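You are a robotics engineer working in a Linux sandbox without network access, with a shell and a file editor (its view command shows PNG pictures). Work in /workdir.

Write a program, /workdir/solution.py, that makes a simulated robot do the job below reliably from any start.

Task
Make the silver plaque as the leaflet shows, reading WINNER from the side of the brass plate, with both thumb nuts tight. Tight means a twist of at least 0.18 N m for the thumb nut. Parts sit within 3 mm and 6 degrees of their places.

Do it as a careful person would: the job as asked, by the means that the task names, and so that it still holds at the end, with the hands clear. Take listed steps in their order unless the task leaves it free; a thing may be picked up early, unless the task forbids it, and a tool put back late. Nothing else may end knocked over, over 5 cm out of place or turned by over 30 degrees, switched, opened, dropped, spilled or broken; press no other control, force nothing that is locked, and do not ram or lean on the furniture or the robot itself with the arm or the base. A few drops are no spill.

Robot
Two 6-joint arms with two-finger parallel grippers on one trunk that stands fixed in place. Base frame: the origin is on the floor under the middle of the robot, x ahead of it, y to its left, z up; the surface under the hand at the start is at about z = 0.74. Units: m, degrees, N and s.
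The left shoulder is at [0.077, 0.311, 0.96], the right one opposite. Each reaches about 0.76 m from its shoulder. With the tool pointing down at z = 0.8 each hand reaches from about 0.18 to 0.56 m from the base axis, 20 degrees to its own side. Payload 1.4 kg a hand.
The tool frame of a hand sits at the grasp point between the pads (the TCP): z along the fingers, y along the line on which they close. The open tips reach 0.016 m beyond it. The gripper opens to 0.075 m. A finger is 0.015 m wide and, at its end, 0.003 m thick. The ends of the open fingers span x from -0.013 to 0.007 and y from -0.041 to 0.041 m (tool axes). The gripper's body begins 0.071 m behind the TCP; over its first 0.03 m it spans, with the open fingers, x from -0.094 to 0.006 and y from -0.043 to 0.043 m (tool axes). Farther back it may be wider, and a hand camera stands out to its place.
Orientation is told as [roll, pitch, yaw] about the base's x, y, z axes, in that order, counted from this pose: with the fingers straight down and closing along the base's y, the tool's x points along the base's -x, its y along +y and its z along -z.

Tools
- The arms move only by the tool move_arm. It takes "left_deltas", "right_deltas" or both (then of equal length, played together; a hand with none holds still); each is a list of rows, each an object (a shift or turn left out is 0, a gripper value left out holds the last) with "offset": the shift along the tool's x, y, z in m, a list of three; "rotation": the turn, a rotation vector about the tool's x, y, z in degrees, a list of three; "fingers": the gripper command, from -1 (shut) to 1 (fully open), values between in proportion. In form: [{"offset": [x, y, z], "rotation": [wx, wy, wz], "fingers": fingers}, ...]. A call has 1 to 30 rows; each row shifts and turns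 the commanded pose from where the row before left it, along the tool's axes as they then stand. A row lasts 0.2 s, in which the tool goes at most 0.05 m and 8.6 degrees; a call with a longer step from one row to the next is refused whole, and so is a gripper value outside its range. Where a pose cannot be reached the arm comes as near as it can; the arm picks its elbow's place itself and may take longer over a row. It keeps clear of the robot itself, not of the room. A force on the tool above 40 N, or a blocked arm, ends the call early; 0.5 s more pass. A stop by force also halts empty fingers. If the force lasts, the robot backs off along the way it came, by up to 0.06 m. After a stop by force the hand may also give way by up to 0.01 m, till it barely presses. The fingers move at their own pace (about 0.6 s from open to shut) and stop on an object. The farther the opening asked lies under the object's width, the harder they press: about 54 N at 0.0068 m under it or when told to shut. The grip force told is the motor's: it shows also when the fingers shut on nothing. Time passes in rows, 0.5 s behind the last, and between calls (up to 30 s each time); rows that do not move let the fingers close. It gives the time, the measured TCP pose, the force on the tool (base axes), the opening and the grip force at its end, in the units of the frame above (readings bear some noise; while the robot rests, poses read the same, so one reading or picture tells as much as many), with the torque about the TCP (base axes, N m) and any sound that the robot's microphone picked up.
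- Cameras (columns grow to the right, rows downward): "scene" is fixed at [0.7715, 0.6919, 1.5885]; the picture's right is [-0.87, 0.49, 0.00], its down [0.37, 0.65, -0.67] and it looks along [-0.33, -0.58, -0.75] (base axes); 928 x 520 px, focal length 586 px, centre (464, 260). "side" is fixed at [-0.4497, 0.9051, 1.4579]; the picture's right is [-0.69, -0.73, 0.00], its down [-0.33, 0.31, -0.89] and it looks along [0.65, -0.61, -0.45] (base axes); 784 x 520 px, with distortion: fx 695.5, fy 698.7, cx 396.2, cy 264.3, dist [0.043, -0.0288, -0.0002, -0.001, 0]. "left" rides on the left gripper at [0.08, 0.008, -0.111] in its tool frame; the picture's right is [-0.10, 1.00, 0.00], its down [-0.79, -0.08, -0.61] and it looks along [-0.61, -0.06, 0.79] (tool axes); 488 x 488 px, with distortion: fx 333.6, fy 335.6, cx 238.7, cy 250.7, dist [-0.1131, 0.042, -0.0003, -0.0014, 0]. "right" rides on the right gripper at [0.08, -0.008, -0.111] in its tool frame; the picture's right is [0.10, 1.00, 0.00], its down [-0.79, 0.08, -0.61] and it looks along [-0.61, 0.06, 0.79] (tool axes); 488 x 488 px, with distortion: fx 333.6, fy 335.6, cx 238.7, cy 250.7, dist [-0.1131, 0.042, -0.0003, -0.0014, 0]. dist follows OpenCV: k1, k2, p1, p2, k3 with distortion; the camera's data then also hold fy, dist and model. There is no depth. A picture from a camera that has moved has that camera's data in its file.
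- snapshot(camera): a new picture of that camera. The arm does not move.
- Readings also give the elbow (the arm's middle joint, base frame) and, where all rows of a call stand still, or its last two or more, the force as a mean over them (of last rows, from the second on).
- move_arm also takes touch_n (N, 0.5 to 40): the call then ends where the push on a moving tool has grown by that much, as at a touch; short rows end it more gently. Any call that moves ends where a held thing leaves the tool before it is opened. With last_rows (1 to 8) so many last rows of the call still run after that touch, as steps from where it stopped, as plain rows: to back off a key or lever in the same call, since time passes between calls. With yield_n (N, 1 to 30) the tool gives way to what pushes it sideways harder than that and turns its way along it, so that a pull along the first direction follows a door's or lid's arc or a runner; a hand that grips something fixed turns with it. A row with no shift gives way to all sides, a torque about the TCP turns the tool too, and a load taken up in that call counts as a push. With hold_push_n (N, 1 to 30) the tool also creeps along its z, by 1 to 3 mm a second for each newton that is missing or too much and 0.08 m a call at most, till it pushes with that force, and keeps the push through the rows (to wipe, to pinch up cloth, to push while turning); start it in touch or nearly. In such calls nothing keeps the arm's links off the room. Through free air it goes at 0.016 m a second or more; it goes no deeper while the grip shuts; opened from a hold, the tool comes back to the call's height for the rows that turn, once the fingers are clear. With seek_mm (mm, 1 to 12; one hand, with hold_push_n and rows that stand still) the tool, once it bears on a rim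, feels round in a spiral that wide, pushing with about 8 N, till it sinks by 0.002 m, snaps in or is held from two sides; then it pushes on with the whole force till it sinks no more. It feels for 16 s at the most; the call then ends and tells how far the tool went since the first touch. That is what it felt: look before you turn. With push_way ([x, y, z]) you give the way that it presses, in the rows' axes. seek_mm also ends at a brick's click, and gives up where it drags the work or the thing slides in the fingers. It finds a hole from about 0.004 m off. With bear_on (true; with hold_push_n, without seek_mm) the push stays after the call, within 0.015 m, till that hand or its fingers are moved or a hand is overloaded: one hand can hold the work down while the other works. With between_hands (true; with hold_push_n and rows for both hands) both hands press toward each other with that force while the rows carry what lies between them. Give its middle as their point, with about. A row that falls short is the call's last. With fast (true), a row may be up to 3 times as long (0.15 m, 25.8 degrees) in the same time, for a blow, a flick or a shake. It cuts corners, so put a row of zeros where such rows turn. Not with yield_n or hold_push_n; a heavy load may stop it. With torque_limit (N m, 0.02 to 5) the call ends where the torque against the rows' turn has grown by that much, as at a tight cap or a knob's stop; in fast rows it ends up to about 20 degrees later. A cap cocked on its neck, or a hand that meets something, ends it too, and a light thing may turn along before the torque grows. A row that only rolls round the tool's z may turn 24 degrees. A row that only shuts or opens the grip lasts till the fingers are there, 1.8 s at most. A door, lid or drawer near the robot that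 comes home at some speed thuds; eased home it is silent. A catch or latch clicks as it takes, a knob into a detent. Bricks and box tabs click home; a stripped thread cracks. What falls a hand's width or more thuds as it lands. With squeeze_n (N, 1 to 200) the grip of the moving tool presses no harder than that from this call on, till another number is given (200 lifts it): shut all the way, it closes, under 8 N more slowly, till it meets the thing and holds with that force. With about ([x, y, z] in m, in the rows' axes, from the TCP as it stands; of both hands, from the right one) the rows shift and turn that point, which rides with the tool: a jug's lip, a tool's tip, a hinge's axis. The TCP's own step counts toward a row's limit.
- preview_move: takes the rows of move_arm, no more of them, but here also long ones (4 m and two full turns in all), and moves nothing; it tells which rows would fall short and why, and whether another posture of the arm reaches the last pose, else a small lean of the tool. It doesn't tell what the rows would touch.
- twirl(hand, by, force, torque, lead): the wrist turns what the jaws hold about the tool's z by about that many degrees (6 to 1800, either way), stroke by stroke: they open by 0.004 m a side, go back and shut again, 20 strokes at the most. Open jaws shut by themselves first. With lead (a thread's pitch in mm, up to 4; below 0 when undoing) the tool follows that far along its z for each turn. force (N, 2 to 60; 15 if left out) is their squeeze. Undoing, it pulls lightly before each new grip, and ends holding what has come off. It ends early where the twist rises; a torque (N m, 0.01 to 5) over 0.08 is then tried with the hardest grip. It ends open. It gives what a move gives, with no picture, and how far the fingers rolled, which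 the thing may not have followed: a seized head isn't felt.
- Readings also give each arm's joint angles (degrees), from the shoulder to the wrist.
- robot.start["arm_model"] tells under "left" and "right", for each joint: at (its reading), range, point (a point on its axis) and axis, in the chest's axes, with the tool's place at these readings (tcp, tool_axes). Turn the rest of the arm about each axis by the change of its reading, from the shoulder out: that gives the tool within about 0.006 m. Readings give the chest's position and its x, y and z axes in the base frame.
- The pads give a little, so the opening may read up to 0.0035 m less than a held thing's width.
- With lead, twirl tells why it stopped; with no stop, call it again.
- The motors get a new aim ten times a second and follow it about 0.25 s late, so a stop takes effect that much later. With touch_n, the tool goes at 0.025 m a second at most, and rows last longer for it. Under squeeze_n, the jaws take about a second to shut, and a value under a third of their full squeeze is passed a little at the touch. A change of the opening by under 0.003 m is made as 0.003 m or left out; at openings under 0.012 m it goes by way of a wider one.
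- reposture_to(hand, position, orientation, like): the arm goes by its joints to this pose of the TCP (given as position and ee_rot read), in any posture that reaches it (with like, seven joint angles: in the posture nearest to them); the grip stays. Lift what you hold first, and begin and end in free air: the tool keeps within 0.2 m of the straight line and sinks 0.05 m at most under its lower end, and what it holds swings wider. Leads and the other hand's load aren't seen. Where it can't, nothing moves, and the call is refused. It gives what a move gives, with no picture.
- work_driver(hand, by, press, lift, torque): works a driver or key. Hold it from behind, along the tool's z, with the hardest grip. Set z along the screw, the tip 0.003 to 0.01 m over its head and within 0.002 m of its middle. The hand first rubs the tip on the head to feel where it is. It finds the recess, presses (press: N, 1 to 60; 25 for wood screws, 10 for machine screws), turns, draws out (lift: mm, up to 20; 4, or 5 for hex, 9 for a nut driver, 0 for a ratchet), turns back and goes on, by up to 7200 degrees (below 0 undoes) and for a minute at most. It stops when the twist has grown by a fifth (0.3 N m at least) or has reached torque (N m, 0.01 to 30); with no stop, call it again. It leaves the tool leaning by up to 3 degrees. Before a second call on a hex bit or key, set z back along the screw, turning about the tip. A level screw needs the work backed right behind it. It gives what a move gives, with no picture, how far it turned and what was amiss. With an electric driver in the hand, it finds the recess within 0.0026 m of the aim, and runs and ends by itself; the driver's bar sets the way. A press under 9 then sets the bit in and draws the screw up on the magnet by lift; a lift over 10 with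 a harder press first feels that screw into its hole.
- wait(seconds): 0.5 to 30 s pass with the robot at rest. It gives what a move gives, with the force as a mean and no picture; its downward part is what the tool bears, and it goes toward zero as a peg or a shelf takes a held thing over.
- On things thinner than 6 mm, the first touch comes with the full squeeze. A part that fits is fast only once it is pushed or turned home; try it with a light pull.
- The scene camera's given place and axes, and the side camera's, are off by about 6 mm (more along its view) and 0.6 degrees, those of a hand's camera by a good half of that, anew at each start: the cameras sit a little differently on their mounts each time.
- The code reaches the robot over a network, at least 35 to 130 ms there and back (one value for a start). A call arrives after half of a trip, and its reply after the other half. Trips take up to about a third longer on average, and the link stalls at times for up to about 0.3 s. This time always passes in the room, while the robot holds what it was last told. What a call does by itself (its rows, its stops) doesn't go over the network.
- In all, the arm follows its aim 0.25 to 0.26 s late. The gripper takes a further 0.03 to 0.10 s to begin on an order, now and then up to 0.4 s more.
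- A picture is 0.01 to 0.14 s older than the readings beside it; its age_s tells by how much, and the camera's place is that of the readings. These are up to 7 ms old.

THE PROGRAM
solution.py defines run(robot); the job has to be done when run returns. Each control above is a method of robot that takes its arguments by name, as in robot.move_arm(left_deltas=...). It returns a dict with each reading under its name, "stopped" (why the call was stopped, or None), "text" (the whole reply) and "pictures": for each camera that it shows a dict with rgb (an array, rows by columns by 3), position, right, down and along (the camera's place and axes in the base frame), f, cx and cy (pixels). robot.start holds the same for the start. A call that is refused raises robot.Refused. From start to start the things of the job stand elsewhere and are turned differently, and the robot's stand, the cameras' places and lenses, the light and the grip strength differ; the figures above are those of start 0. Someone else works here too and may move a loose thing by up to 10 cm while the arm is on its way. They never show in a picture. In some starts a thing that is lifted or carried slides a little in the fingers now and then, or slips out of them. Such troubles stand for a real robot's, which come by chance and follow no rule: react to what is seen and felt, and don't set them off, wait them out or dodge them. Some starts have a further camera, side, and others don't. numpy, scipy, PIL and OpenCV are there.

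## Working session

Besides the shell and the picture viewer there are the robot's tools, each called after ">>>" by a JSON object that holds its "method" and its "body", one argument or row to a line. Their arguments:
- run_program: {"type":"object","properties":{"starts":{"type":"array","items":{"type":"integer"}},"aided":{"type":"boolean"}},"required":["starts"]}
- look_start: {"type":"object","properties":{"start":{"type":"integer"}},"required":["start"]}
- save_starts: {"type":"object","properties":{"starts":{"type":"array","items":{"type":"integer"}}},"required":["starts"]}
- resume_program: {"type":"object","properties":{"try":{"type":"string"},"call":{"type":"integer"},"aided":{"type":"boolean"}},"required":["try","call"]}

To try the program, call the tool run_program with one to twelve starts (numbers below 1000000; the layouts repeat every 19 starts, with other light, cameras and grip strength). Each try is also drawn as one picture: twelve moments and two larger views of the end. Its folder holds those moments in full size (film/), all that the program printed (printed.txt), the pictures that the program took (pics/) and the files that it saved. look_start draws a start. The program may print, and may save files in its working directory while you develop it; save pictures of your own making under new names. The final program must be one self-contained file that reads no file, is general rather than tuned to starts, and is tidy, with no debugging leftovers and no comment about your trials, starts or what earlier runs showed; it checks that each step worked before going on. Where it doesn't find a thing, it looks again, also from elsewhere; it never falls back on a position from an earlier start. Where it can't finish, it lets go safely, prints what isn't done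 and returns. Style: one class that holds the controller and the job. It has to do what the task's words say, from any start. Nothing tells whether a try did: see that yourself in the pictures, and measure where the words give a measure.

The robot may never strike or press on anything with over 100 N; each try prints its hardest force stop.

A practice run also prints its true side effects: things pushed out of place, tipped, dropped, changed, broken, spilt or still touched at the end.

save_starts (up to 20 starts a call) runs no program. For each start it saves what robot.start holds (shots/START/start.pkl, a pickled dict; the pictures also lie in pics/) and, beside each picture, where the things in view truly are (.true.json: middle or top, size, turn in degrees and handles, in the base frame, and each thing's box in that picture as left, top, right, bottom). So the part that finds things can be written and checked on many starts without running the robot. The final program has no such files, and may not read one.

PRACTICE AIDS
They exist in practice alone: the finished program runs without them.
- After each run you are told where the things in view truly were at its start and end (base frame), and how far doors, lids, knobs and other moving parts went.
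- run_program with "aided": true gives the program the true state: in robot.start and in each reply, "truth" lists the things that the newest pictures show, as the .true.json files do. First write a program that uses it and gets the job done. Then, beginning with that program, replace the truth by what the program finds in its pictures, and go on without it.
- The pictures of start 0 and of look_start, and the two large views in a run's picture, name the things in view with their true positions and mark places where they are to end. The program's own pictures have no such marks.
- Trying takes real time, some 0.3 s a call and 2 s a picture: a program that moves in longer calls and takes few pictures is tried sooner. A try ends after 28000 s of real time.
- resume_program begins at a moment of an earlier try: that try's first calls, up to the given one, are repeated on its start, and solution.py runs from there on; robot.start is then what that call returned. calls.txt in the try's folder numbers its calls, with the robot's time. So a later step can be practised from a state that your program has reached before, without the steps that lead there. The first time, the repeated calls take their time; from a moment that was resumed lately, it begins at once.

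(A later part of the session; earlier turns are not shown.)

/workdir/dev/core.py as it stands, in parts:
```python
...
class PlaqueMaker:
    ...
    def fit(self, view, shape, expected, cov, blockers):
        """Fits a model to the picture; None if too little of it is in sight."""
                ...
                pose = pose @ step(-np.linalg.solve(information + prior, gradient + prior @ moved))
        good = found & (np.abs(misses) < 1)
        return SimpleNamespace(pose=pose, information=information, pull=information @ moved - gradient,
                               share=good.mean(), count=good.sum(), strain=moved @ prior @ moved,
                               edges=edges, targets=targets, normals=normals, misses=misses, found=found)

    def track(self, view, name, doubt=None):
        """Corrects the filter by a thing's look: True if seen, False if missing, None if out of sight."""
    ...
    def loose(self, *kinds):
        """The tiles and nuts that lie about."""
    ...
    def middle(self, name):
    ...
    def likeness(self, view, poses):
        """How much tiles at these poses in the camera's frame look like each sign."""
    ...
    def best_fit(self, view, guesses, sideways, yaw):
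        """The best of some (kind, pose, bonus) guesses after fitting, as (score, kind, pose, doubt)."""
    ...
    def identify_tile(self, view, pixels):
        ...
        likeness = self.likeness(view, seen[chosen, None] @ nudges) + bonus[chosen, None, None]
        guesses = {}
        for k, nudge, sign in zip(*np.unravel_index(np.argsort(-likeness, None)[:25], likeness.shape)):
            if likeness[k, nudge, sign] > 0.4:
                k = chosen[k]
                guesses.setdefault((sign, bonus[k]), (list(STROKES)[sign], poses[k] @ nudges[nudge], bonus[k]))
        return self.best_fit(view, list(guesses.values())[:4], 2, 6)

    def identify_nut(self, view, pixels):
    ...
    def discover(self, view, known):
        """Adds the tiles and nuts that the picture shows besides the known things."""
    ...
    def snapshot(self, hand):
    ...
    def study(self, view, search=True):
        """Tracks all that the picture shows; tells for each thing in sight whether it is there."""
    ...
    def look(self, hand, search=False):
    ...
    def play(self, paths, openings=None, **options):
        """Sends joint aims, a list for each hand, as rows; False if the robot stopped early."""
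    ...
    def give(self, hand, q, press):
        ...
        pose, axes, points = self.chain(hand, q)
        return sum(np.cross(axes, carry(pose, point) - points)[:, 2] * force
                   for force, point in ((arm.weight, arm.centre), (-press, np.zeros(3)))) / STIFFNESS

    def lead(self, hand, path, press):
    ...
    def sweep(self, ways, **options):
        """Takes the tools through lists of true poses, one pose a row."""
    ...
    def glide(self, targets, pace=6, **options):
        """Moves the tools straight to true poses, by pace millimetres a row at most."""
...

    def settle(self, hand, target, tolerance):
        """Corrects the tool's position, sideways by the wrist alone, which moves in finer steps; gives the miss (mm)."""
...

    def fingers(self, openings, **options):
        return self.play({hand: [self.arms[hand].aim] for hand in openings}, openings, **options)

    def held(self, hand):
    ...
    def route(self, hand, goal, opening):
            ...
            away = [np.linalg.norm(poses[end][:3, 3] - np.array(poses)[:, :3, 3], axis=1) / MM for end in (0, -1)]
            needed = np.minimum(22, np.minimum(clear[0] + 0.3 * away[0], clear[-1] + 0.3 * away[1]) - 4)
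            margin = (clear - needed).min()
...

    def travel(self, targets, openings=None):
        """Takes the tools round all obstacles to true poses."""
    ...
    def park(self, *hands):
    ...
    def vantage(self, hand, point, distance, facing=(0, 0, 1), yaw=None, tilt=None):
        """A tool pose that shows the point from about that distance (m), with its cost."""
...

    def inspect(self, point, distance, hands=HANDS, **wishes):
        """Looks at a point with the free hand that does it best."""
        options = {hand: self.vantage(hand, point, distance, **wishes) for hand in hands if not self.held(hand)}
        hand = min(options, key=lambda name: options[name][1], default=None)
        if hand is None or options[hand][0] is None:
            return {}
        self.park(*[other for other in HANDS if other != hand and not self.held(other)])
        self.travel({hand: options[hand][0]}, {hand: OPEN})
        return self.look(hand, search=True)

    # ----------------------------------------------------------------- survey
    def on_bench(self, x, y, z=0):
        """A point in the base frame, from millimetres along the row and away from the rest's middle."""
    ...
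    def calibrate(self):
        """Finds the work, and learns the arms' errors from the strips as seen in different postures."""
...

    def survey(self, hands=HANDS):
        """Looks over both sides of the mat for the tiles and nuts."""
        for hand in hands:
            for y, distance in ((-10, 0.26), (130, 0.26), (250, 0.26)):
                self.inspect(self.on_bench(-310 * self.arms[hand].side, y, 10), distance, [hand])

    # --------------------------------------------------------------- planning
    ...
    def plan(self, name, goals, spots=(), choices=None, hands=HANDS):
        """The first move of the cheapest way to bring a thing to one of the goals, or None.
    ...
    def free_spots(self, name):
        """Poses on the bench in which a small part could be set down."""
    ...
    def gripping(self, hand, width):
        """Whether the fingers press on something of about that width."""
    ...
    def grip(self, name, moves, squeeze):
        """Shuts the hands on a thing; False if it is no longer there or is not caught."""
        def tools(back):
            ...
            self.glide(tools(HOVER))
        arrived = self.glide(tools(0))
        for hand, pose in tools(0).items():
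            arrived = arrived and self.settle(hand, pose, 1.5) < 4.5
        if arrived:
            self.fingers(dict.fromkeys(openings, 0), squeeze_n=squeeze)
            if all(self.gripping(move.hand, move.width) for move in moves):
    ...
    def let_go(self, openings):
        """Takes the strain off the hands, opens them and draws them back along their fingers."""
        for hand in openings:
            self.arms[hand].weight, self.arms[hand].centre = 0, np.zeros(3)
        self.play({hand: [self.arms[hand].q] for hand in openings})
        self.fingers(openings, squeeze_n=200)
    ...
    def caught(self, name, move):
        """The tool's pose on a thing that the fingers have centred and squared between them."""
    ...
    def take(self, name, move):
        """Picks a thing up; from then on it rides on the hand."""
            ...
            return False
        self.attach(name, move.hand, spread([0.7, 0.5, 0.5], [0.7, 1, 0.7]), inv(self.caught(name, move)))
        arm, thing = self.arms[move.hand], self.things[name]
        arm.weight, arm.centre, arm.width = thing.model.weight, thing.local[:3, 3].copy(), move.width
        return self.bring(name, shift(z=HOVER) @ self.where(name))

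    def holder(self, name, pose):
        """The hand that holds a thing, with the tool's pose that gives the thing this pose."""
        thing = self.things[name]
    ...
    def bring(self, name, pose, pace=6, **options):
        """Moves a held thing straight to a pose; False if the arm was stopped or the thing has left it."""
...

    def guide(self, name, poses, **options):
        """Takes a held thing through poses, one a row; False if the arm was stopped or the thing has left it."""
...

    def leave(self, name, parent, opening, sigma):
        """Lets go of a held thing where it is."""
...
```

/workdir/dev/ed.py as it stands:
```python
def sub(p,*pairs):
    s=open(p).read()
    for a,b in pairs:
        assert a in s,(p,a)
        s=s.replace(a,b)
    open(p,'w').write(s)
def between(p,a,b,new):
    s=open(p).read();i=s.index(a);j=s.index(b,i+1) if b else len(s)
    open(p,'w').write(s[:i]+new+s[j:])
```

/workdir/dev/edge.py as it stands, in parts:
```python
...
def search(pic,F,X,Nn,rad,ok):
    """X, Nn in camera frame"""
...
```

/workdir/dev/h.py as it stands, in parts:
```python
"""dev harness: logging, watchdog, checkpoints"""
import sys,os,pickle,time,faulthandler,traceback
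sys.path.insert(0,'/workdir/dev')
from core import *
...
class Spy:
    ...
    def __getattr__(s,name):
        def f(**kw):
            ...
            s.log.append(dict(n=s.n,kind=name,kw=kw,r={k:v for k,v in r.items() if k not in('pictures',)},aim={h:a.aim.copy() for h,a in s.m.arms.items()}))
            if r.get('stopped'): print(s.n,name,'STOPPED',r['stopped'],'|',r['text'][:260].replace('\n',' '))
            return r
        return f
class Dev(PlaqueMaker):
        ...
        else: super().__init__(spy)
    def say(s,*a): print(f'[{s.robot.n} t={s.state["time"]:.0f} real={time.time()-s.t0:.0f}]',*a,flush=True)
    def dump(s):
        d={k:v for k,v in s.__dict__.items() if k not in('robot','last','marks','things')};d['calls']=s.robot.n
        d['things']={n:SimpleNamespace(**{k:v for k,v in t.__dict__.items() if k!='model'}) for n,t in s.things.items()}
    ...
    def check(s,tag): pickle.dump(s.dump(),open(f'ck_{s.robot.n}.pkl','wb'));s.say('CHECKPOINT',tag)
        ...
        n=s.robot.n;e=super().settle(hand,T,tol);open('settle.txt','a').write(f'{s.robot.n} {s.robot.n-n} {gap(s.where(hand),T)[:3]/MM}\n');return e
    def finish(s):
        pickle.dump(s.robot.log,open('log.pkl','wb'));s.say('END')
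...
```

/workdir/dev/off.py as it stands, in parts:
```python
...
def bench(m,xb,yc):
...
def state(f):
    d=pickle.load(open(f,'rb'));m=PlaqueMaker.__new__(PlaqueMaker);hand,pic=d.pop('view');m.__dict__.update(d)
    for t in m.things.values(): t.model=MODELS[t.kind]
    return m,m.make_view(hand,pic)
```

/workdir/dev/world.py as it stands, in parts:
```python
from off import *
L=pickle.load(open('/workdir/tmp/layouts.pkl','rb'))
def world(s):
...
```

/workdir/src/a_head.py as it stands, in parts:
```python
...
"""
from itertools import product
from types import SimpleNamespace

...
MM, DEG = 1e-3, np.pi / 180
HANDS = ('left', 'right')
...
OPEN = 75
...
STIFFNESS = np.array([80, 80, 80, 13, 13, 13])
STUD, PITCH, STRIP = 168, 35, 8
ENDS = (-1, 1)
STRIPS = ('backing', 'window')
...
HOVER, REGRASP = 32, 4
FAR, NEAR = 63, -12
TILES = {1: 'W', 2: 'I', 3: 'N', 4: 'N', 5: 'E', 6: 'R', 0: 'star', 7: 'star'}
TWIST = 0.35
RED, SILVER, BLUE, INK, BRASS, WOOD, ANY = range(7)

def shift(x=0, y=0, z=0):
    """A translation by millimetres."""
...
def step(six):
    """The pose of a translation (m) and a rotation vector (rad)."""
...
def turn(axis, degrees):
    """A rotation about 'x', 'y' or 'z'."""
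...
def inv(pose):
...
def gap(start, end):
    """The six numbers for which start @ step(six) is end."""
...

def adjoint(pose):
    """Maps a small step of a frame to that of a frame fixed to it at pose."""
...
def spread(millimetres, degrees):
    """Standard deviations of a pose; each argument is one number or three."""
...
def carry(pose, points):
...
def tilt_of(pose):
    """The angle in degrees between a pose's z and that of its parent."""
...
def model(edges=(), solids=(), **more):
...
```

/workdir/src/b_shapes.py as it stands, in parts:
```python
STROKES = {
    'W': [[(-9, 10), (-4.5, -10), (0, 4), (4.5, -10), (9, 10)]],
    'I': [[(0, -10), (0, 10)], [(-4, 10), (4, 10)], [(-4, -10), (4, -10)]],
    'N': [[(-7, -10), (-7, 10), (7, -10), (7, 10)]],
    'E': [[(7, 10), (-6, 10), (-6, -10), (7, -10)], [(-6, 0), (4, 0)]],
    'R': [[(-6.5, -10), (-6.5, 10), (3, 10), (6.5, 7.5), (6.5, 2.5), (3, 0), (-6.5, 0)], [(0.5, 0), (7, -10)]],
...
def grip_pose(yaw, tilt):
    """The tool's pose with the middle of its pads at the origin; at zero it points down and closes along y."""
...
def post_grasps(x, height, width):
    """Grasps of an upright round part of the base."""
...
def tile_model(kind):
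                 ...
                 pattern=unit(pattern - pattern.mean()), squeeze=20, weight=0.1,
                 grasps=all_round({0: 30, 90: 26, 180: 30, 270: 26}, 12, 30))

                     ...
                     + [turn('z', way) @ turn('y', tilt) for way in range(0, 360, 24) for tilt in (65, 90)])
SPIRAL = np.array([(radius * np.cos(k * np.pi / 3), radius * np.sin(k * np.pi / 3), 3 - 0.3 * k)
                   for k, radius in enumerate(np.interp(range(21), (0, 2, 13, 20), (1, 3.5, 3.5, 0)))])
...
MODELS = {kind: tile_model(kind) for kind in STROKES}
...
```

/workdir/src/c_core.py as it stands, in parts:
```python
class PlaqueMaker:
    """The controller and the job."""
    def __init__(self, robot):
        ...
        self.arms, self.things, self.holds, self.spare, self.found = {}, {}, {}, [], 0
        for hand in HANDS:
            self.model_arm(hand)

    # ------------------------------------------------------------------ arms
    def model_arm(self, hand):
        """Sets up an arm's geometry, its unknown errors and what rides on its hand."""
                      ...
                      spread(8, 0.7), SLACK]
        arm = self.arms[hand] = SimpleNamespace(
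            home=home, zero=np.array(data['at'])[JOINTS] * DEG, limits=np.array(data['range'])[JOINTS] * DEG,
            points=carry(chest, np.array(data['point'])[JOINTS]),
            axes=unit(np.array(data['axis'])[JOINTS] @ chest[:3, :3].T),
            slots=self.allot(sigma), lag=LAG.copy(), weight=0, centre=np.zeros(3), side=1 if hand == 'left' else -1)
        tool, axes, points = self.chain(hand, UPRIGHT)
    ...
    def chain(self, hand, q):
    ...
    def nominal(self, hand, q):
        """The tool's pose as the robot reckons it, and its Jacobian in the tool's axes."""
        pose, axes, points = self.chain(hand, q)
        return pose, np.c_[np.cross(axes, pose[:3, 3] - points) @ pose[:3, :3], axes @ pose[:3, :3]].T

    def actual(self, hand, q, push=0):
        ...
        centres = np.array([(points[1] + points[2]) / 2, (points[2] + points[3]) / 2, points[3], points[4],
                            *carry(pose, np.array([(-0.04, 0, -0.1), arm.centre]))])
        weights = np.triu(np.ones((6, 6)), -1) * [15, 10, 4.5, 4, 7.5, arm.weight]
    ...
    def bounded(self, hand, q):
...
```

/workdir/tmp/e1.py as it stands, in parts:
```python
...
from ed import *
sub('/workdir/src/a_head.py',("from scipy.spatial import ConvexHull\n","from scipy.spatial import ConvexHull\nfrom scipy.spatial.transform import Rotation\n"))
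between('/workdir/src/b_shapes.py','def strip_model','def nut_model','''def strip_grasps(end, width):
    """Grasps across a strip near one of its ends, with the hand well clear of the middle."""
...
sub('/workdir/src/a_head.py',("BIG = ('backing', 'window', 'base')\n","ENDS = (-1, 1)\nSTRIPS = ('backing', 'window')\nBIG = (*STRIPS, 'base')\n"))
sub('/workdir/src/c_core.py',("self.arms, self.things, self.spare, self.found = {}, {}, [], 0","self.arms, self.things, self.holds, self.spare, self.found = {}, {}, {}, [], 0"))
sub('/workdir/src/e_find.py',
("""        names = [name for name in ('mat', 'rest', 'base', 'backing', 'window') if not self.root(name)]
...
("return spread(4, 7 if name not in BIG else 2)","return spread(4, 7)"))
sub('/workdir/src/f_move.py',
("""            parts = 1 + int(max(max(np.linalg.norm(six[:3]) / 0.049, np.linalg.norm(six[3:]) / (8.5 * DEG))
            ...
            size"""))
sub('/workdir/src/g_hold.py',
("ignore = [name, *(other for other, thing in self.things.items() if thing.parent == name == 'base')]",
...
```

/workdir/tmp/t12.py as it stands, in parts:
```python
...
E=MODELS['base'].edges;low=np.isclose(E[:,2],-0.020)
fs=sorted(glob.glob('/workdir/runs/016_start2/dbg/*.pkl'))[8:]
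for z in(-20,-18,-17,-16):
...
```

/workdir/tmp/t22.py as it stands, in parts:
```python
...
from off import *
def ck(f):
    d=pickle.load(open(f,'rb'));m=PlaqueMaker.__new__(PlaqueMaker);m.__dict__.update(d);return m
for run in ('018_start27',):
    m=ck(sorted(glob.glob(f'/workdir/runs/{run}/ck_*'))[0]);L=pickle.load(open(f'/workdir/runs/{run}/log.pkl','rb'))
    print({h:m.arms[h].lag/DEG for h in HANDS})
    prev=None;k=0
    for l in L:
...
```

```bash
cd /workdir; cat > tmp/e2.py <<'E'
import sys;sys.path.insert(0,'/workdir/dev')
from ed import *
between('/workdir/src/b_shapes.py','SPIRAL = ','SLACK = ','')
sub('/workdir/src/b_shapes.py',("270: 26}, 12, 30))","270: 26}, 13, 30))"))
sub('/workdir/src/a_head.py',("TWIST = 0.35\n","TWIST = 0.6\n"))
sub('/workdir/src/c_core.py',("        for hand in HANDS:\n            self.model_arm(hand)","        self.missed = None\n        for hand in HANDS:\n            self.model_arm(hand)"))
between('/workdir/src/f_move.py','    def settle(','    def fingers(','''    def nudge(self, shifts):
        """Shifts the tools sideways (tool axes) by the wrists alone, which go in finer steps than the arms."""
        paths = {}
        for hand, wanted in shifts.items():
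            arm = self.arms[hand]
            change = np.zeros(6)
            change[3:5] = np.linalg.lstsq(self.tool(hand)[1][:2, 3:5], wanted[:2], rcond=0.2)[0]
            stuck = np.maximum(0.7 * arm.lag - (arm.aim - arm.q) * np.sign(change), 0)
            paths[hand] = [self.bounded(hand, arm.aim + 0.9 * change + stuck * np.tanh(change / (0.15 * DEG)))]
        return self.play(paths)

    def settle(self, targets, tolerance):
        """Corrects the tools' positions to a tolerance in millimetres; False if one stays far off."""
        for tries_left in range(5, -1, -1):
            misses = {hand: gap(self.where(hand), target)[:3] for hand, target in targets.items()}
            coarse = [hand for hand, miss in misses.items() if abs(miss[2]) > 2.5 * MM or np.hypot(*miss[:2]) > 5 * MM]
            fine = {hand: miss for hand, miss in misses.items() if np.hypot(*miss[:2]) > tolerance * MM}
            if not tries_left or not (coarse or fine):
                return max(map(np.linalg.norm, misses.values())) < 4.5 * MM
            if not (self.glide({hand: targets[hand] for hand in coarse}) if coarse else self.nudge(fine)):
                return False

    def edge_in(self, targets, enough, tries):
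        """Edges tools that bear on a rim towards their targets, until they sink to enough millimetres above them."""
        for _ in range(tries):
            shifts = {}
            for hand, target in targets.items():
                miss = ((target - self.where(hand)) @ shift(z=22))[:3, 3]
                if -miss[2] > enough * MM:
                    shifts[hand] = np.r_[miss[:2] + self.random.normal(0, 0.5 * MM, 2), 0] @ target[:3, :3]
                self.say('   edge', hand[0], miss / MM)
            if not shifts:
                break
            if not self.nudge(shifts):
                return False
        return True

''')
sub('/workdir/src/f_move.py',("needed = np.minimum(22,","needed = np.minimum(26,"),
("""    def inspect(self, point, distance, hands=HANDS, **wishes):
        \"\"\"Looks at a point with the free hand that does it best.\"\"\"
        options = {hand: self.vantage(hand, point, distance, **wishes) for hand in hands if not self.held(hand)}
        hand = min(options, key=lambda name: options[name][1], default=None)
        if hand is None or options[hand][0] is None:
            return {}
        self.park(*[other for other in HANDS if other != hand and not self.held(other)])
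        self.travel({hand: options[hand][0]}, {hand: OPEN})
        return self.look(hand, search=True)
""","""    def inspect(self, point, distance, hands=HANDS):
        \"\"\"Looks at a point with the hand that does it best; gives the view, or None.\"\"\"
        options = {hand: self.vantage(hand, point, distance) for hand in hands}
        hand = min(options, key=lambda name: options[name][1])
        if options[hand][0] is None:
            return None
        self.park(HANDS[hand == 'left'])
        self.travel({hand: options[hand][0]}, {hand: OPEN})
        view = self.snapshot(hand)
        view.sights = self.study(view)
        return view
"""),
("""                self.inspect(self.on_bench(-310 * self.arms[hand].side, y, 10), distance, [hand])
""","""                self.inspect(self.on_bench(-310 * self.arms[hand].side, y, 10), 0.26, [hand])

    def find(self, kind, place):
        \"\"\"The loose part of that kind nearest to a place; if none is known, looks until one is, or gives None.\"\"\"
        spots = [self.on_bench(x, y, 10) for x in (-420, -280, -100, 100, 280, 420) for y in (-40, 110, 270)]
        spots.sort(key=lambda spot: np.linalg.norm(spot - (place if self.missed is None else self.missed)))
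        views = [(spot, 0.2) for spot in spots]
        if self.missed is not None:
            views = [(self.missed, 0.25), (self.missed, 0.17), *views]
        for spot, distance in views:
            if self.loose(kind):
                break
            self.say('search', kind, spot / MM)
            self.inspect(spot, distance)
        self.missed = None
        return min(self.loose(kind), key=lambda name: np.linalg.norm(self.middle(name) - place), default=None)

    def relocate(self, name):
        \"\"\"Looks at both ends of a long thing, allowing ever more for its having moved; True once both are seen.\"\"\"
        for reach in (8, 20, 45):
            seen = 0
            for hand in HANDS:
                end = self.where(name) @ shift(-150 * self.arms[hand].side)
                view = self.inspect(end[:3, 3], 0.22 + 2 * reach * MM, [hand])
                if view is not None:
                    seen += bool(view.sights[name]
                                 or self.track(view, name, spread([reach, reach, 6], [5, 2, reach / 3])))
            self.say('relocate', name, reach, seen)
            if seen == 2:
                return True
        return False
"""),
("""    def survey(self, hands=HANDS):""","""    def survey(self):"""),
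("""        for hand in hands:
            for y, distance in ((-10, 0.26), (130, 0.26), (250, 0.26)):
""","""        for hand in HANDS:
            for y in (-10, 130, 250):
"""))
sub('/workdir/src/g_hold.py',
("""        arrived = self.glide(tools(0))
        for hand, pose in tools(0).items():
            arrived = arrived and self.settle(hand, pose, 1.5) < 4.5
        if arrived:
""","""        if self.glide(tools(0)) and self.settle(tools(0), 1.5):
"""),
("""        self.attach(name, move.hand, spread([0.7, 0.5, 0.5], [0.7, 1, 0.7]), inv(self.caught(name, move)))
        arm, thing = self.arms[move.hand], self.things[name]
        arm.weight, arm.centre, arm.width = thing.model.weight, thing.local[:3, 3].copy(), move.width
        return self.bring(name, shift(z=HOVER) @ self.where(name))
""","""        arm, thing = self.arms[move.hand], self.things[name]
        thing.origin = self.where(name)
        self.attach(name, move.hand, spread([0.7, 0.5, 0.5], [0.7, 1, 0.7]), inv(self.caught(name, move)))
        arm.weight, arm.width, arm.release = thing.model.weight, move.width, move.opening
        return self.bring(name, shift(z=HOVER) @ self.where(name))
"""),
("            self.arms[hand].weight, self.arms[hand].centre = 0, np.zeros(3)\n","            self.arms[hand].weight = 0\n"))
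between('/workdir/src/g_hold.py','    def guide(','    def leave(','''    def convey(self, name, pose):
        """Takes a held thing round all obstacles to hover over a pose; False if it does not arrive in the hand."""
        hand = self.things[name].parent
        return self.travel(self.holder(name, shift(z=HOVER) @ pose)) and self.gripping(hand, self.arms[hand].width)

''')
sub('/workdir/src/c_core.py',(", weight=0, centre=np.zeros(3), side",", weight=0, side"),("(-0.04, 0, -0.1), arm.centre]","(-0.04, 0, -0.1), (0, 0, 0)]"))
sub('/workdir/src/f_move.py',("""        return sum(np.cross(axes, carry(pose, point) - points)[:, 2] * force
                   for force, point in ((arm.weight, arm.centre), (-press, np.zeros(3)))) / STIFFNESS
""","""        return np.cross(axes, pose[:3, 3] - points)[:, 2] * (self.arms[hand].weight - press) / STIFFNESS
"""),("""        arm = self.arms[hand]
        pose, axes, points = self.chain(hand, q)
        return np.cross""","""        pose, axes, points = self.chain(hand, q)
        return np.cross"""))
# vision: the outline has to fit as well as the sign
sub('/workdir/src/d_vision.py',("""        good = found & (np.abs(misses) < 1)
""","""        good = found & (np.abs(misses) < 1)
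        outline = good[edges[:, 13] == BLUE]
        share = min(good.mean(), outline.mean() + 0.15) if len(outline) > 12 else good.mean()
"""),("share=good.mean(),","share=share,"))
sub('/workdir/src/e_find.py',("""        for k, nudge, sign in zip(*np.unravel_index(np.argsort(-likeness, None)[:25], likeness.shape)):
            if likeness[k, nudge, sign] > 0.4:
                k = chosen[k]
                guesses.setdefault((sign, bonus[k]), (list(STROKES)[sign], poses[k] @ nudges[nudge], bonus[k]))
        return self.best_fit(view, list(guesses.values())[:4], 2, 6)
""","""        for k, nudge, sign in zip(*np.unravel_index(np.argsort(-likeness, None)[:80], likeness.shape)):
            kind, pose = list(STROKES)[sign], poses[chosen[k]] @ nudges[nudge]
            if likeness[k, nudge, sign] > max(0.4, likeness.max() - 0.2) and not any(
                    kind == other and bonus[chosen[k]] == extra and abs(pose[:3, 0] @ known[:3, 0]) > 0.9
                    for other, known, extra in guesses):
                guesses.append((kind, pose, bonus[chosen[k]]))
        return self.best_fit(view, guesses[:6], 2, 6)
"""),("        guesses = {}\n","        guesses = []\n"))
E
python tmp/e2.py
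cat > src/h_job.py <<'E'
    # ------------------------------------------------- the base and the strips

    def take_up(self, name, goal, handles):
        """Grips a long thing near both ends, so that it can be brought to a pose on the bench."""
        moves = [self.plan(name, [self.where('bench') @ goal], (), handles[-self.arms[hand].side], [hand])
                 for hand in HANDS]
        if None in moves or not self.grip(name, moves, 50):
            return False
        self.things[name].origin = self.things[name].local
        for move in moves:
            arm = self.arms[move.hand]
            arm.weight, arm.width, arm.release = self.things[name].model.weight / 2, move.width, move.release
            self.holds[move.hand] = self.relative(name, move.hand)[0] if name == 'base' else self.caught(name, move)
        return True

    def bearers(self, pose):
        """The tools' poses that give the thing in both hands this pose on the bench."""
        return {hand: self.where('bench') @ pose @ hold for hand, hold in self.holds.items()}

    def reckon(self, name):
        """Places the thing that both hands hold by where they are; False if one has lost it."""
        marks = np.eye(3) * 20 * MM
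        own = np.vstack([carry(hold, marks) for hold in self.holds.values()])
        seen = np.vstack([carry(self.relative('bench', hand)[0], marks) for hand in self.holds])
        pose = np.eye(4)
        pose[:3, :3] = Rotation.align_vectors(seen - seen.mean(0), own - own.mean(0))[0].as_matrix()
        pose[:3, 3] = seen.mean(0) - pose[:3, :3] @ own.mean(0)
        self.attach(name, 'bench', spread(1, [1.5, 0.3, 0.3]), pose)
        return all(self.gripping(hand, self.arms[hand].width) for hand in self.holds)

    def bear(self, name, pose, pace=6, **options):
        """Moves a thing with both hands to a pose on the bench."""
        done = self.glide(self.bearers(pose), pace, **options)
        return self.reckon(name) and done

    def heave(self, name, pose):
        """Bears a thing through the air, changing the weight that the hands allow for until it is truly there."""
        for _ in range(5):
            if not self.bear(name, pose):
                return False
            sags = {hand: (tool - self.where(hand))[2, 3] / MM for hand, tool in self.bearers(pose).items()}
            if max(map(abs, sags.values())) < 3.5:
                return True
            for hand, sag in sags.items():
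                self.arms[hand].weight = np.clip(self.arms[hand].weight + 0.17 * sag, 0, 9)
        return max(sags.values()) < 6

    def ferry(self, name, goal, height):
        """Lifts the thing that both hands hold to that height, and carries it to above the goal."""
        start, end = level(self.things[name].local, height), level(goal, height)
        return all(self.heave(name, start @ step(gap(start, end) * share))
                   for share in ((0, 0.5, 1) if name == 'base' else (0, 1)))

    def turn_back(self, name):
        """After a mishap, takes a strip back while a hand still has it, or lowers the base where it is."""
        thing = self.things[name]
        empty = [hand for hand in HANDS if not self.gripping(hand, self.arms[hand].width)]
        self.say('TURN BACK', name, empty)
        for hand in empty:
            self.arms[hand].weight = 0
            self.fingers({hand: self.arms[hand].release})
        if name == 'base':
            way = [level(thing.local, 30)]
        else:
            way = [level(thing.local, 72), level(thing.origin, 72), thing.origin] * (len(empty) < 2)
        for pose in way:
            self.bear(name, pose)

    def set_down(self, name):
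        """Lowers the thing that both hands hold till it rests, and lets go; tells whether it is then seen."""
        load = np.mean([arm.weight for arm in self.arms.values()])
        self.glide({hand: self.where(hand) for hand in HANDS}, press=np.array([0.4, 0.9]) * load + 0.3)
        self.reckon(name)
        self.loosen(name, spread([1, 1, 1.5], [0.5, 0.3, 0.3]))
        self.holds = {}
        self.let_go({hand: self.arms[hand].release for hand in HANDS})
        return all([self.look(hand).get(name) for hand in HANDS]) or self.relocate(name)

    def move_to(self, name, goal, height):
        """One try at carrying a long thing, at that height, to a pose on the bench."""
        nuts = self.fitted('nut') if name == 'base' else []
        if not self.take_up(name, goal, NUT_HANDLES if nuts else self.things[name].model.handles):
            self.relocate(name)
            return False
        for hand, hold in self.holds.items() if nuts else ():
            stud = shift(-self.arms[hand].side * STUD)
            self.holds[hand] = stud @ turn('z', -1) @ inv(stud) @ hold
        if not (self.ferry(name, goal, height) and self.bear(name, shift(z=1.5) @ goal, 4)):
            self.turn_back(name)
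        seen = self.set_down(name)
        self.say('moved', name, gap(goal, self.things[name].local) / spread(1, 1))
        return seen and (np.abs(gap(goal, self.things[name].local)) < spread([12, 9, 4], 3)).all()

    def holes(self, name):
        """Where a strip's holes are from the feet of their studs (mm), left and right."""
        ends = np.array([(-STUD, 0, 0), (STUD, 0, 0)])
        return carry(self.relative('base', name)[0], ends * MM) / MM - ends

    def over_studs(self, holes):
        """The pose on the bench of a strip whose holes are there."""
        holes = np.broadcast_to(holes, (2, 3))
        _, swing, slope = (holes[1] - holes[0]) / (2 * STUD) / DEG
        return self.things['base'].local @ shift(*holes.mean(0)) @ turn('z', swing) @ turn('y', -slope)

    def watch(self, name):
        """Looks at a held thing, which may have slid in the fingers and nudged the base; False if it is not seen."""
        self.loosen(name, spread(0.3, [0.15, 0.4, 0.15]))
        self.loosen('base', spread([0.4, 0.4, 0.05], [0.05, 0.02, 0.1]))
        seen = any([self.look(hand).get(name) for hand in self.holds or [self.root(name)]])
        self.holds = {hand: self.relative(name, hand)[0] for hand in self.holds}
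        return seen

    def thread(self, name, height):
        """Rests a held strip on the studs' tips, edges it along until both holes drop on, and lowers it."""
        for _ in range(10):
            if not self.watch(name):
                return False
            holes = self.holes(name)
            self.say('holes', holes.ravel())
            low, off = holes[:, 2:] < 25, np.linalg.norm(holes[:, :2], axis=1, keepdims=True) > 3
            on = low & ~off
            if on.all():
                return self.bear(name, self.over_studs([0, 0, height + 1]), 4)
            if (low & off).any():
                self.bear(name, self.over_studs(np.where(on, holes, holes * [1, 1, 0] + [0, 0, 36])))
            below = self.over_studs([0, 0, 21])
            done = self.bear(name, self.over_studs(np.where(on, [0, 0, 21], [0, 0, 34])), 4) \
                and self.bear(name, below, 4, press=0.4) and self.edge_in(self.bearers(below), 3.5, 6)
            if not (self.reckon(name) and done):
                return False
        return False

    def fit_strip(self, name):
        """One try at putting a strip over the studs; once there, it counts as a part of the base."""
        count = STRIPS.index(name)
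        base = self.things['base']
        goal = base.local @ shift(z=count * STRIP)
        if np.abs(self.holes(name) - [0, 0, count * STRIP]).max() > 3:
            if not self.take_up(name, goal, self.things[name].model.handles):
                self.relocate(name)
                return False
            if not (self.ferry(name, goal, base.local[2, 3] / MM + 38) and self.thread(name, count * STRIP)):
                self.turn_back(name)
            seen = self.set_down(name)
            self.say('seated', self.holes(name).ravel())
            if not seen or np.abs(self.holes(name) - [0, 0, count * STRIP]).max() > 3:
                return False
        self.forget(name)
        base.kind = f'base {count + 1}'
        base.model = MODELS[base.kind]
        return True

    # ----------------------------------------------------- the nuts and tiles

    def fitted(self, *kinds):
        return [name for name, thing in self.things.items() if thing.parent == 'base' and thing.kind in kinds]

    def fetch(self, name, goals):
        """Brings a small part to hover over one of the goals on the base; gives the last move, or None."""
        for _ in range(6):
            self.square_up(name)
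            move = self.plan(name, self.where('base') @ goals)
            if move is None or move.cost > REGRASP + 2:
                spots = self.free_spots(name)
                move = self.plan(name, self.where('base') @ goals, self.where('bench') @ spots)
            self.say('fetch', name, self.middle(name) / MM, 'tilt %.0f' % tilt_of(self.where(name)), move and (move.hand, bool(move.final), round(float(move.cost), 1), move.opening))
            if move is None or not self.take(name, move):
                return None
            parent, move.goal = ('base', goals[move.place]) if move.final else ('bench', spots[move.place - len(goals)])
            if not (self.convey(name, self.where(parent) @ move.goal) and self.watch(name)):
                return None
            if move.final:
                return move
            if not (self.bring(name, self.where('bench') @ shift(z=0.5) @ move.goal, 4, press=0.5)
                    and self.leave(name, None, move.release, spread([2, 2, 0.7], [2, 2, 4]))):
                return None
        return None

    def square_up(self, name):
        """A nut looks alike all round: turns its frame so that its y lies level."""
        thing = self.things[name]
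        if thing.kind == 'nut':
            up = self.where(name)[2, :3]
            self.attach(name, None, spread(2, 3), thing.local @ turn('z', np.arctan2(-up[1], -up[0]) / DEG))

    def recover(self, name):
        """After a failed try, puts the part back if it is still held, and forgets it so that it is sought afresh."""
        hand = self.root(name)
        self.say('RECOVER', name, hand, hand and self.arms[hand].opening)
        if hand and self.gripping(hand, self.arms[hand].width):
            origin = self.things[name].origin
            if self.bring(name, shift(z=HOVER) @ self.where(name)) and self.convey(name, origin):
                self.bring(name, shift(z=0.5) @ origin, 4, press=0.5)
        self.missed = self.middle(name)
        self.forget(name)
        if hand:
            self.let_go({hand: self.arms[hand].release})

    def fit_part(self, kind, x, fit):
        """One try at finding a part and fitting it at that place along the base."""
        name = self.find(kind, (self.where('base') @ shift(x))[:3, 3])
        if name is None:
            return False
        if fit(name, x):
            return True
        self.recover(name)
        return False

    def fit_nut(self, name, x):
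        """Sets a nut on the stud at x and screws it tight."""
        move = self.fetch(name, np.array([shift(x, 0, 2 * STRIP) @ turn('z', yaw) for yaw in range(0, 360, 30)]))
        if move is None:
            return False

        def over(height):
            return self.where('base') @ shift(z=height) @ move.goal

        for _ in range(8):
            if not (self.bring(name, over(18), 4) and self.watch(name) and self.bring(name, over(6), 4, press=0.4)
                    and self.edge_in(self.holder(name, over(6)), 3.5, 7) and self.watch(name)):
                return False
            miss = gap(move.goal, self.relative('base', name)[0])[:3] / MM
            self.say('nut', miss)
            if miss[2] < 10.3 and np.hypot(*miss[:2]) < 3:
                self.attach(name, 'base', spread([0.3, 0.3, 1], [0.5, 0.5, 0]), shift(x, 0, 2 * STRIP + miss[2]))
                self.arms[move.hand].weight = 0
                done = self.screw(name, move.hand)
                self.let_go({move.hand: 46})
                return done
            if miss[2] < 14:
                self.bring(name, shift(z=18 - miss[2]) @ self.where(name))
        return False

    def stroke(self, name, hand):
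        """The longest clockwise sweep of the tool round a nut that the arm can make, as poses on the nut."""
        poses = np.array([shift(z=14.5) @ grip_pose(-yaw, 0) for yaw in range(0, 720, 15)])
        costs = self.postures(hand, self.where(name) @ poses)[1]
        best = max(np.split(np.arange(len(poses)), np.flatnonzero(costs > 1.6)), key=len)[1:]
        return poses[best[:len(best) - (len(best) - 1) % 2]]

    def screw(self, name, hand):
        """Runs a held nut down in strokes with a light grip, which slips once the nut is down; then tightens it."""
        poses = self.stroke(name, hand)
        height, unseen = np.inf, 0
        for _ in range(26):
            nut = self.where(name)
            here = np.argmin([np.linalg.norm(gap(self.where(hand), nut @ pose)[3:]) for pose in poses])
            if here < len(poses) - 1:
                self.sweep({hand: nut @ poses[here + 1:]}, press=1, fast=True)
            arm = self.arms[hand]; note = ((arm.aim - arm.q)[5] / DEG, self.state[f'{hand}_torque'][2], *gap(nut @ poses[-1], self.where(hand))[:3] / MM)
            self.fingers({hand: 52}, squeeze_n=200)
            here = np.argmin([np.linalg.norm(gap(self.where(hand), nut @ pose)[3:]) for pose in poses])
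            self.sweep({hand: nut @ poses[np.linspace(here, 0, 2 + here * 2 // 3).round().astype(int)[1:]]}, fast=True)
            self.loosen('base', spread([1.5, 1.5, 0.05], [0.05, 0.02, 0.4]))
            self.loosen(name, spread([0.1, 0.1, 0.7], [0.2, 0.2, 0]))
            unseen = 0 if self.look(hand).get(name) else unseen + 1
            local = self.things[name].local
            before, height = height, local[2, 3] / MM - 2 * STRIP
            self.say('stroke', len(poses), np.array(note), 'seen', not unseen, 'nut', gap(np.eye(4), local)[:5] / spread(1, 1)[:5], 'base', (gap(np.eye(4), self.things['base'].local) / spread(1, 1))[[0, 1, 5]])
            if unseen > 1 or tilt_of(local) > 12 or np.hypot(abs(local[0, 3]) / MM - STUD, local[1, 3] / MM) > 5:
                return False
            self.settle({hand: self.where(name) @ poses[0]}, 2)
            if (height < 1.5 or (height < 3.5 and before - height < 0.3)) and self.tighten(name, hand):
                return True
            self.fingers({hand: 0}, squeeze_n=10)
        return False

    def tighten(self, name, hand):
        """Twists a nut on in small steps with a firm grip; True once the wrist bends enough against it."""
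        arm = self.arms[hand]
        self.fingers({hand: 0}, squeeze_n=50)
        nut, hold = self.where(name), self.relative(name, hand)[0]
        for count in range(1, 25):
            if not (self.gripping(hand, 27) and self.sweep({hand: [nut @ turn('z', -1.2 * count) @ hold]}, press=0.1)):
                break
            twist = (arm.q - arm.aim)[5] * STIFFNESS[5]
            self.say('   twist %.2f' % twist, 'turned %.1f' % (gap(nut @ hold, self.where(hand))[5] / DEG), self.state[f'{hand}_torque'], self.state[f'{hand}_contact_force'], round(arm.opening, 1))
            if twist > TWIST:
                return True
            if count > 3 and twist < 0.4 * TWIST:
                break
        return False

    def fit_tile(self, name, x):
        """Dips a tile's lowest corner into the window at x and edges it into the window's corner, where it sinks."""
        yaws = (0, 180) if self.things[name].kind in ('I', 'N', 'star') else (0,)
        move = self.fetch(name, np.array([shift(x, 0, STRIP) @ turn('z', yaw) for yaw in yaws]))
        if move is None:
            return False
        side = -self.arms[move.hand].side

        def dipped(inset, height):
            return self.where('base') @ shift(x + side * (13.5 - inset), inset - 15.5, 2 * STRIP + height) \
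                @ turn('y', side * 6) @ turn('x', 5) @ shift(-13 * side, 15) @ turn('z', yaws[move.place])

        def miss():
            return gap(move.goal, self.relative('base', name)[0])

        for _ in range(8):
            if not (self.bring(name, dipped(3, 6), 4) and self.watch(name)):
                return False
            if not (self.bring(name, dipped(3, -7), 4, press=0.3)
                    and self.edge_in(self.holder(name, dipped(-1.5, -7)), 2, 4) and self.watch(name)):
                return False
            self.say('tile', miss() / spread(1, 1))
            if miss()[2] < 6.3 * MM and np.abs(miss()[:2]).max() < 2.5 * MM:
                self.bring(name, self.where('base') @ move.goal, 3, press=1)
                self.say('tile down', miss() / spread(1, 1))
                if miss()[2] < 4.5 * MM:
                    break
            self.bring(name, shift(z=10) @ self.where(name))
        else:
            return False
        seen = self.leave(name, 'base', move.release, spread([0.7, 0.7, 2], [3, 3, 1]))
        self.say('tile in', seen, miss() / spread(1, 1))
        if not seen or (np.abs(miss()) > spread(2.5, 4.5)).any():
            return False
        self.attach(name, 'base', spread([0.3, 0.3, 0.2], [0.3, 0.3, 0.7]), move.goal)
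        return True

    # ---------------------------------------------------------------- the job

    def steps(self):
        """The job as (what it does, one try at it), in the leaflet's order."""
        home = level(self.things['base'].local, 24)
        yield 'moving the backing aside', \
            lambda: self.move_to('backing', self.things['window'].local @ shift(0, -4, STRIP), 36)
        yield 'lifting the base onto the rest', partial(self.move_to, 'base', shift(0, FAR, 34), 50)
        for name in STRIPS:
            yield f'fitting the {name} strip', partial(self.fit_strip, name)
        yield 'bringing the base forward', partial(self.move_to, 'base', shift(0, NEAR, 34), 50)
        for end, side in zip(ENDS, HANDS):
            yield f'tightening the {side} nut', partial(self.fit_part, 'nut', end * STUD, self.fit_nut)
        for window, kind in TILES.items():
            yield f'fitting {kind} in window {window + 1}', \
                partial(self.fit_part, kind, (window - 3.5) * PITCH, self.fit_tile)
        yield 'putting the plaque back in its place', partial(self.move_to, 'base', home, 50)

    def make(self):
        """Does the job; gives what is left undone."""
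        self.calibrate()
        self.survey()
        self.say(self.loose())
        steps = list(self.steps())
        for k, (title, attempt) in enumerate(steps):
            self.say('STEP', title)
            if not any(attempt() for _ in range(5)):
                return [title for title, _ in steps[k:]]
            self.check(title)
        self.park(*HANDS)
        return []
E
python - <<'E'
import sys;sys.path.insert(0,'/workdir/dev')
from ed import *
sub('/workdir/src/a_head.py',("from itertools import product\n","from functools import partial\nfrom itertools import product\n"),
("def adjoint(pose):",'''def level(pose, height):
    """The pose laid flat, at a height in millimetres."""
    return shift(*pose[:2, 3] / MM, height) @ turn('z', np.arctan2(pose[1, 0], pose[0, 0]) / DEG)


def adjoint(pose):'''))
sub('/workdir/src/b_shapes.py',("SLACK = ","NUT_HANDLES = {end: post_grasps(end * STUD, 25, 27) for end in ENDS}\nSLACK = "))
between('/workdir/dev/h.py','    def settle(','    def finish(','''    def settle(s,T,tol):
        n=s.robot.n;e=super().settle(T,tol);open('settle.txt','a').write(f'{s.robot.n} {s.robot.n-n} {[gap(s.where(h),T[h])[:3]/MM for h in T]}\\n');return e
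''')
sub('/workdir/dev/h.py',("    def say(s,*a): print(f'[{s.robot.n} t={s.state[\"time\"]:.0f} real={time.time()-s.t0:.0f}]',*a,flush=True)",
"""    def say(s,*a):
        with open('say.txt','a') as f: print(f'[{s.robot.n} t={s.state["time"]:.0f} r={time.time()-s.t0:.0f}]',*a,file=f)
        if str(a[0]).split()[0] in('RECOVER','TURN','END','LEFT','relocate'): print(f'[{s.robot.n} t={s.state["time"]:.0f} r={time.time()-s.t0:.0f}]',*a,flush=True)"""),
("print(s.n,name,'STOPPED',r['stopped'],'|',r['text'][:260].replace('\\n',' '))","(print(s.n,name,'STOPPED',r['stopped'][:90]),s.m.say('STOPPED',r['stopped']))\n            for k in r:\n                if 'sound' in k and r[k]: s.m.say('SOUND',r[k])"),
("s.m.say('SOUND',r[k])","s.m.say('SOUND',r[k]);print(s.n,'SOUND',r[k])"))
E
sh dev/build.sh; cat > solution.py <<'E'
import sys; sys.path.insert(0,'/workdir/dev')
from h import *
def run(robot):
    m=Dev(robot,2700)
    try: m.say('LEFT',m.make())
    except Exception: traceback.print_exc(file=sys.stdout)
    m.finish()
E
cp solution.py tmp/devsol.py; python -m pyflakes dev/core.py 2>&1 | head; python -c "
import sys;sys.path.insert(0,'dev');import core"; grep -n "sound" -i runs/*/printed.txt | head -3; python - <<'E'
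import pickle
L=pickle.load(open('/workdir/runs/018_start27/log.pkl','rb'))
print({k for l in L for k in l['r']})
E
```

```text
python3.13: No module named pyflakes
{'right_finger_force', 'right_torque', "right joints allow a turn about the tool's z of", 'stopped in row 28 (left hand)', 'right_mean force', 'right_gripper_width', 'stopped', "left joints allow a turn about the tool's z of", 'left_contact_force', 'right_position', 'left_torque', 'right_elbow', 'left_gripper_width', 'right_ee_rot', 'left_joint angles', 'chest axes', 'time', 'taken', 'left_elbow', 'left_ee_rot', 'left_position', 'right_joint angles', 'chest position', 'left_finger_force', 'left_mean force', 'text', 'right_contact_force'}
```

```bash
cd /workdir; python - <<'E'
import sys;sys.path.insert(0,'/workdir/dev')
from ed import *
sub('/workdir/dev/off.py',("    for t in m.things.values(): t.model=MODELS[t.kind]\n    return m,m.make_view","    for t in m.things.values(): t.kind='base 0' if t.kind=='base' else t.kind;t.model=MODELS[t.kind]\n    for a in m.arms.values(): a.__dict__.setdefault('weight',0)\n    m.say=print;m.holds=getattr(m,'holds',{})\n    return m,m.make_view"))
open('/workdir/dev/off.py','a').write('''def ck(f):
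    d=pickle.load(open(f,'rb'));m=PlaqueMaker.__new__(PlaqueMaker);m.__dict__.update(d)
    for t in m.things.values(): t.model=MODELS[t.kind]
    m.say=print
    return m
''')
sub('/workdir/dev/h.py',("            for k in r:\n                if 'sound' in k and r[k]: s.m.say('SOUND',r[k]);print(s.n,'SOUND',r[k])","            for l in r['text'].split('\\n'):\n                if re.search('sound|heard|crack|thud|click',l): s.m.say('SOUND',l);print(s.n,'SOUND',l[:90])"),("import sys,os,","import re,sys,os,"))
E
cat > dev/sv.py <<'E'
"""re-identify small parts in the survey pictures of runs, against the truth"""
from off import *
L=pickle.load(open('/workdir/tmp/layouts.pkl','rb'))
for run in sys.argv[1:]:
    d=glob.glob(f'/workdir/runs/{run}*')[0];lay=int(d.split('start')[-1])%19
    T=[t for t in L[lay][1] if 'tile' in t['name'] or 'nut' in t['name']];hits={k:[] for k in range(len(T))};ghosts=[]
    files=sorted(glob.glob(d+'/dbg/*.pkl'))[8:14];t0=time.time()
    for f in files:
        m,v=state(f)
        for n in m.loose(): m.forget(n)
        m.discover(v,['base'])
        for n in m.loose():
            p=m.middle(n);W=m.where(n);dist=[np.linalg.norm(p[:2]-t['centre'][:2]) for t in T];k=int(np.argmin(dist));kind=m.things[n].kind
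            if dist[k]>.012: ghosts.append((f[-8:-4],kind,(p/MM).round()));continue
            per=180 if kind in('I','N','star') else 360
            e=(np.degrees(np.arctan2(W[1,0],W[0,0]))-T[k].get('yaw',0)+per/2)%per-per/2
            hits[k].append(f"{kind}"+('' if kind=='nut' or abs(e)<6 else f'!{e:.0f}')+(f'/t{tilt_of(W):.0f}' if tilt_of(W)>8 else ''))
    print(run,'layout',lay,'%.0fs'%(time.time()-t0),'ghosts',ghosts)
    print('   ',' | '.join(f"{t['name'].replace('letter ','').replace(' tile','').replace('thumb ','')}{'/t%.0f'%t['tilt'] if t.get('tilt') else ''}: {' '.join(hits[k]) or 'MISSED'}" for k,t in enumerate(T)))
E
timeout 500 python dev/sv.py 018_start5 018_start27 008_start17 008_start10 008_start8 008_start23 013_start0
```

```text
018_start5 layout 5 2s ghosts [('0020', 'N', array([409., 338., 760.])), ('0020', 'W', array([427., 240., 760.])), ('0020', 'L', array([496., 235., 760.])), ('0020', 'R', array([605., 220., 760.])), ('0020', 'nut', array([711., 246., 763.])), ('0022', 'L', array([489., 236., 759.])), ('0022', 'R', array([598., 222., 760.])), ('0022', 'E', array([702., 312., 760.])), ('0022', 'nut', array([701., 249., 763.])), ('0024', 'E', array([702., 312., 760.])), ('0024', 'nut', array([701., 248., 764.])), ('0027', 'star', array([ 336., -302.,  760.])), ('0027', 'T', array([ 385., -260.,  760.])), ('0027', 'N', array([ 439., -261.,  759.])), ('0027', 'I', array([ 595., -323.,  759.])), ('0027', 'nut', array([ 473., -368.,  763.])), ('0029', 'I', array([ 595., -328.,  759.])), ('0029', 'N', array([ 439., -264.,  759.])), ('0029', 'star', array([ 558., -273.,  760.])), ('0029', 'nut', array([ 471., -371.,  764.])), ('0031', 'I', array([ 598., -323.,  760.]))]
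    star: MISSED | w: MISSED | i: MISSED | n: MISSED | n: MISSED | e: MISSED | r: MISSED | star: MISSED | nut: MISSED | nut: MISSED | t: MISSED | l: MISSED
018_start27 layout 8 3s ghosts [('0020', 'R', array([557., 334., 760.])), ('0022', 'E', array([756., 282., 759.])), ('0024', 'E', array([759., 282., 760.])), ('0024', 'nut', array([681., 406., 757.])), ('0027', 'I', array([ 442., -277.,  759.])), ('0027', 'T', array([ 482., -224.,  759.])), ('0027', 'star', array([ 558., -319.,  759.])), ('0027', 'N', array([ 528., -203.,  759.])), ('0027', 'nut', array([ 505., -326.,  764.])), ('0029', 'star', array([ 557., -325.,  760.])), ('0029', 'star', array([ 755., -234.,  760.])), ('0031', 'star', array([ 755., -233.,  760.]))]
    star: MISSED | w: W W | i: MISSED | n: N N | n: N/t19 | e: MISSED | r: R | star: MISSED | nut/t65: MISSED | nut: MISSED | t: MISSED | l: L
008_start17 layout 17 4s ghosts [('0020', 'L', array([456., 339., 759.])), ('0020', 'E', array([506., 453., 754.])), ('0022', 'W', array([386., 343., 760.])), ('0022', 'E', array([505., 451., 755.])), ('0022', 'nut', array([682., 448., 754.])), ('0024', 'R', array([636., 319., 759.])), ('0024', 'nut', array([684., 450., 753.])), ('0027', 'I', array([ 340., -207.,  760.])), ('0027', 'T', array([ 351., -158.,  760.])), ('0027', 'star', array([ 514., -261.,  759.])), ('0027', 'nut', array([ 389., -234.,  763.])), ('0029', 'star', array([ 513., -264.,  760.])), ('0029', 'N', array([ 603., -166.,  759.])), ('0029', 'nut', array([ 388., -237.,  764.])), ('0031', 'star', array([ 517., -267.,  760.])), ('0031', 'star', array([ 494., -173.,  761.])), ('0031', 'N', array([ 608., -169.,  760.]))]
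    star: MISSED | w: MISSED | i: MISSED | n/t90: MISSED | n: MISSED | e/t28: MISSED | r: MISSED | star: MISSED | nut/t65: MISSED | nut: MISSED | l: MISSED
008_start10 layout 10 3s ghosts [('0020', 'W', array([377., 428., 759.])), ('0020', 'L', array([447., 430., 759.])), ('0020', 'N', array([401., 498., 759.])), ('0020', 'R', array([500., 414., 759.])), ('0020', 'nut', array([618., 422., 763.])), ('0022', 'L', array([447., 432., 759.])), ('0022', 'R', array([501., 417., 759.])), ('0022', 'E', array([608., 527., 759.])), ('0022', 'nut', array([618., 426., 763.])), ('0024', 'E', array([608., 526., 759.])), ('0024', 'nut', array([617., 424., 763.])), ('0027', 'T', array([389., -71., 760.])), ('0027', 'N', array([434., -67., 760.])), ('0027', 'star', array([541., -65., 760.])), ('0027', 'star', array([ 557., -123.,  759.])), ('0027', 'I', array([616., -94., 759.])), ('0027', 'nut', array([ 424., -221.,  747.])), ('0029', 'star', array([541., -70., 760.])), ('0029', 'star', array([ 557., -128.,  760.])), ('0029', 'I', array([ 617., -100.,  759.])), ('0031', 'I', array([616., -96., 760.])), ('0031', 'star', array([ 556., -125.,  759.]))]
    star: MISSED | w: MISSED | i: MISSED | n: MISSED | n: MISSED | e: MISSED | r: MISSED | star: MISSED | nut: MISSED | nut/t180: MISSED | t: MISSED | l: MISSED
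008_start8 layout 8 4s ghosts [('0020', 'N', array([490., 357., 759.])), ('0020', 'L', array([525., 273., 759.])), ('0020', 'W', array([456., 272., 759.])), ('0020', 'R', array([544., 330., 759.])), ('0020', 'L', array([740., 278., 760.])), ('0022', 'N', array([486., 356., 760.])), ('0022', 'R', array([541., 329., 760.])), ('0022', 'E', array([741., 276., 759.])), ('0022', 'nut', array([665., 402., 753.])), ('0024', 'L', array([522., 269., 759.])), ('0024', 'R', array([541., 326., 759.])), ('0024', 'E', array([739., 272., 759.])), ('0024', 'nut', array([663., 398., 754.])), ('0029', 'star', array([ 733., -238.,  759.])), ('0031', 'star', array([ 733., -238.,  759.]))]
    star: MISSED | w: MISSED | i: I I | n: MISSED | n: MISSED | e: MISSED | r: MISSED | star: star star | nut/t65: MISSED | nut: nut nut | t: T | l: MISSED
008_start23 layout 4 2s ghosts [('0020', 'W', array([357., 416., 759.])), ('0020', 'L', array([426., 417., 759.])), ('0020', 'E', array([449., 480., 759.])), ('0020', 'R', array([567., 507., 759.])), ('0022', 'R', array([574., 505., 759.])), ('0027', 'T', array([371., -88., 759.]))]
    star: star star | w: MISSED | i: I | n: N | n: N N N | e: E | r: R | star: star star | nut/t65: MISSED | nut: nut nut nut | l: L
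013_start0 layout 0 0s ghosts []
    star: MISSED | w: MISSED | i: MISSED | n: MISSED | n: MISSED | e: MISSED | r: MISSED | star/t23: MISSED | nut: MISSED | nut: MISSED | t: MISSED | l: MISSED
```

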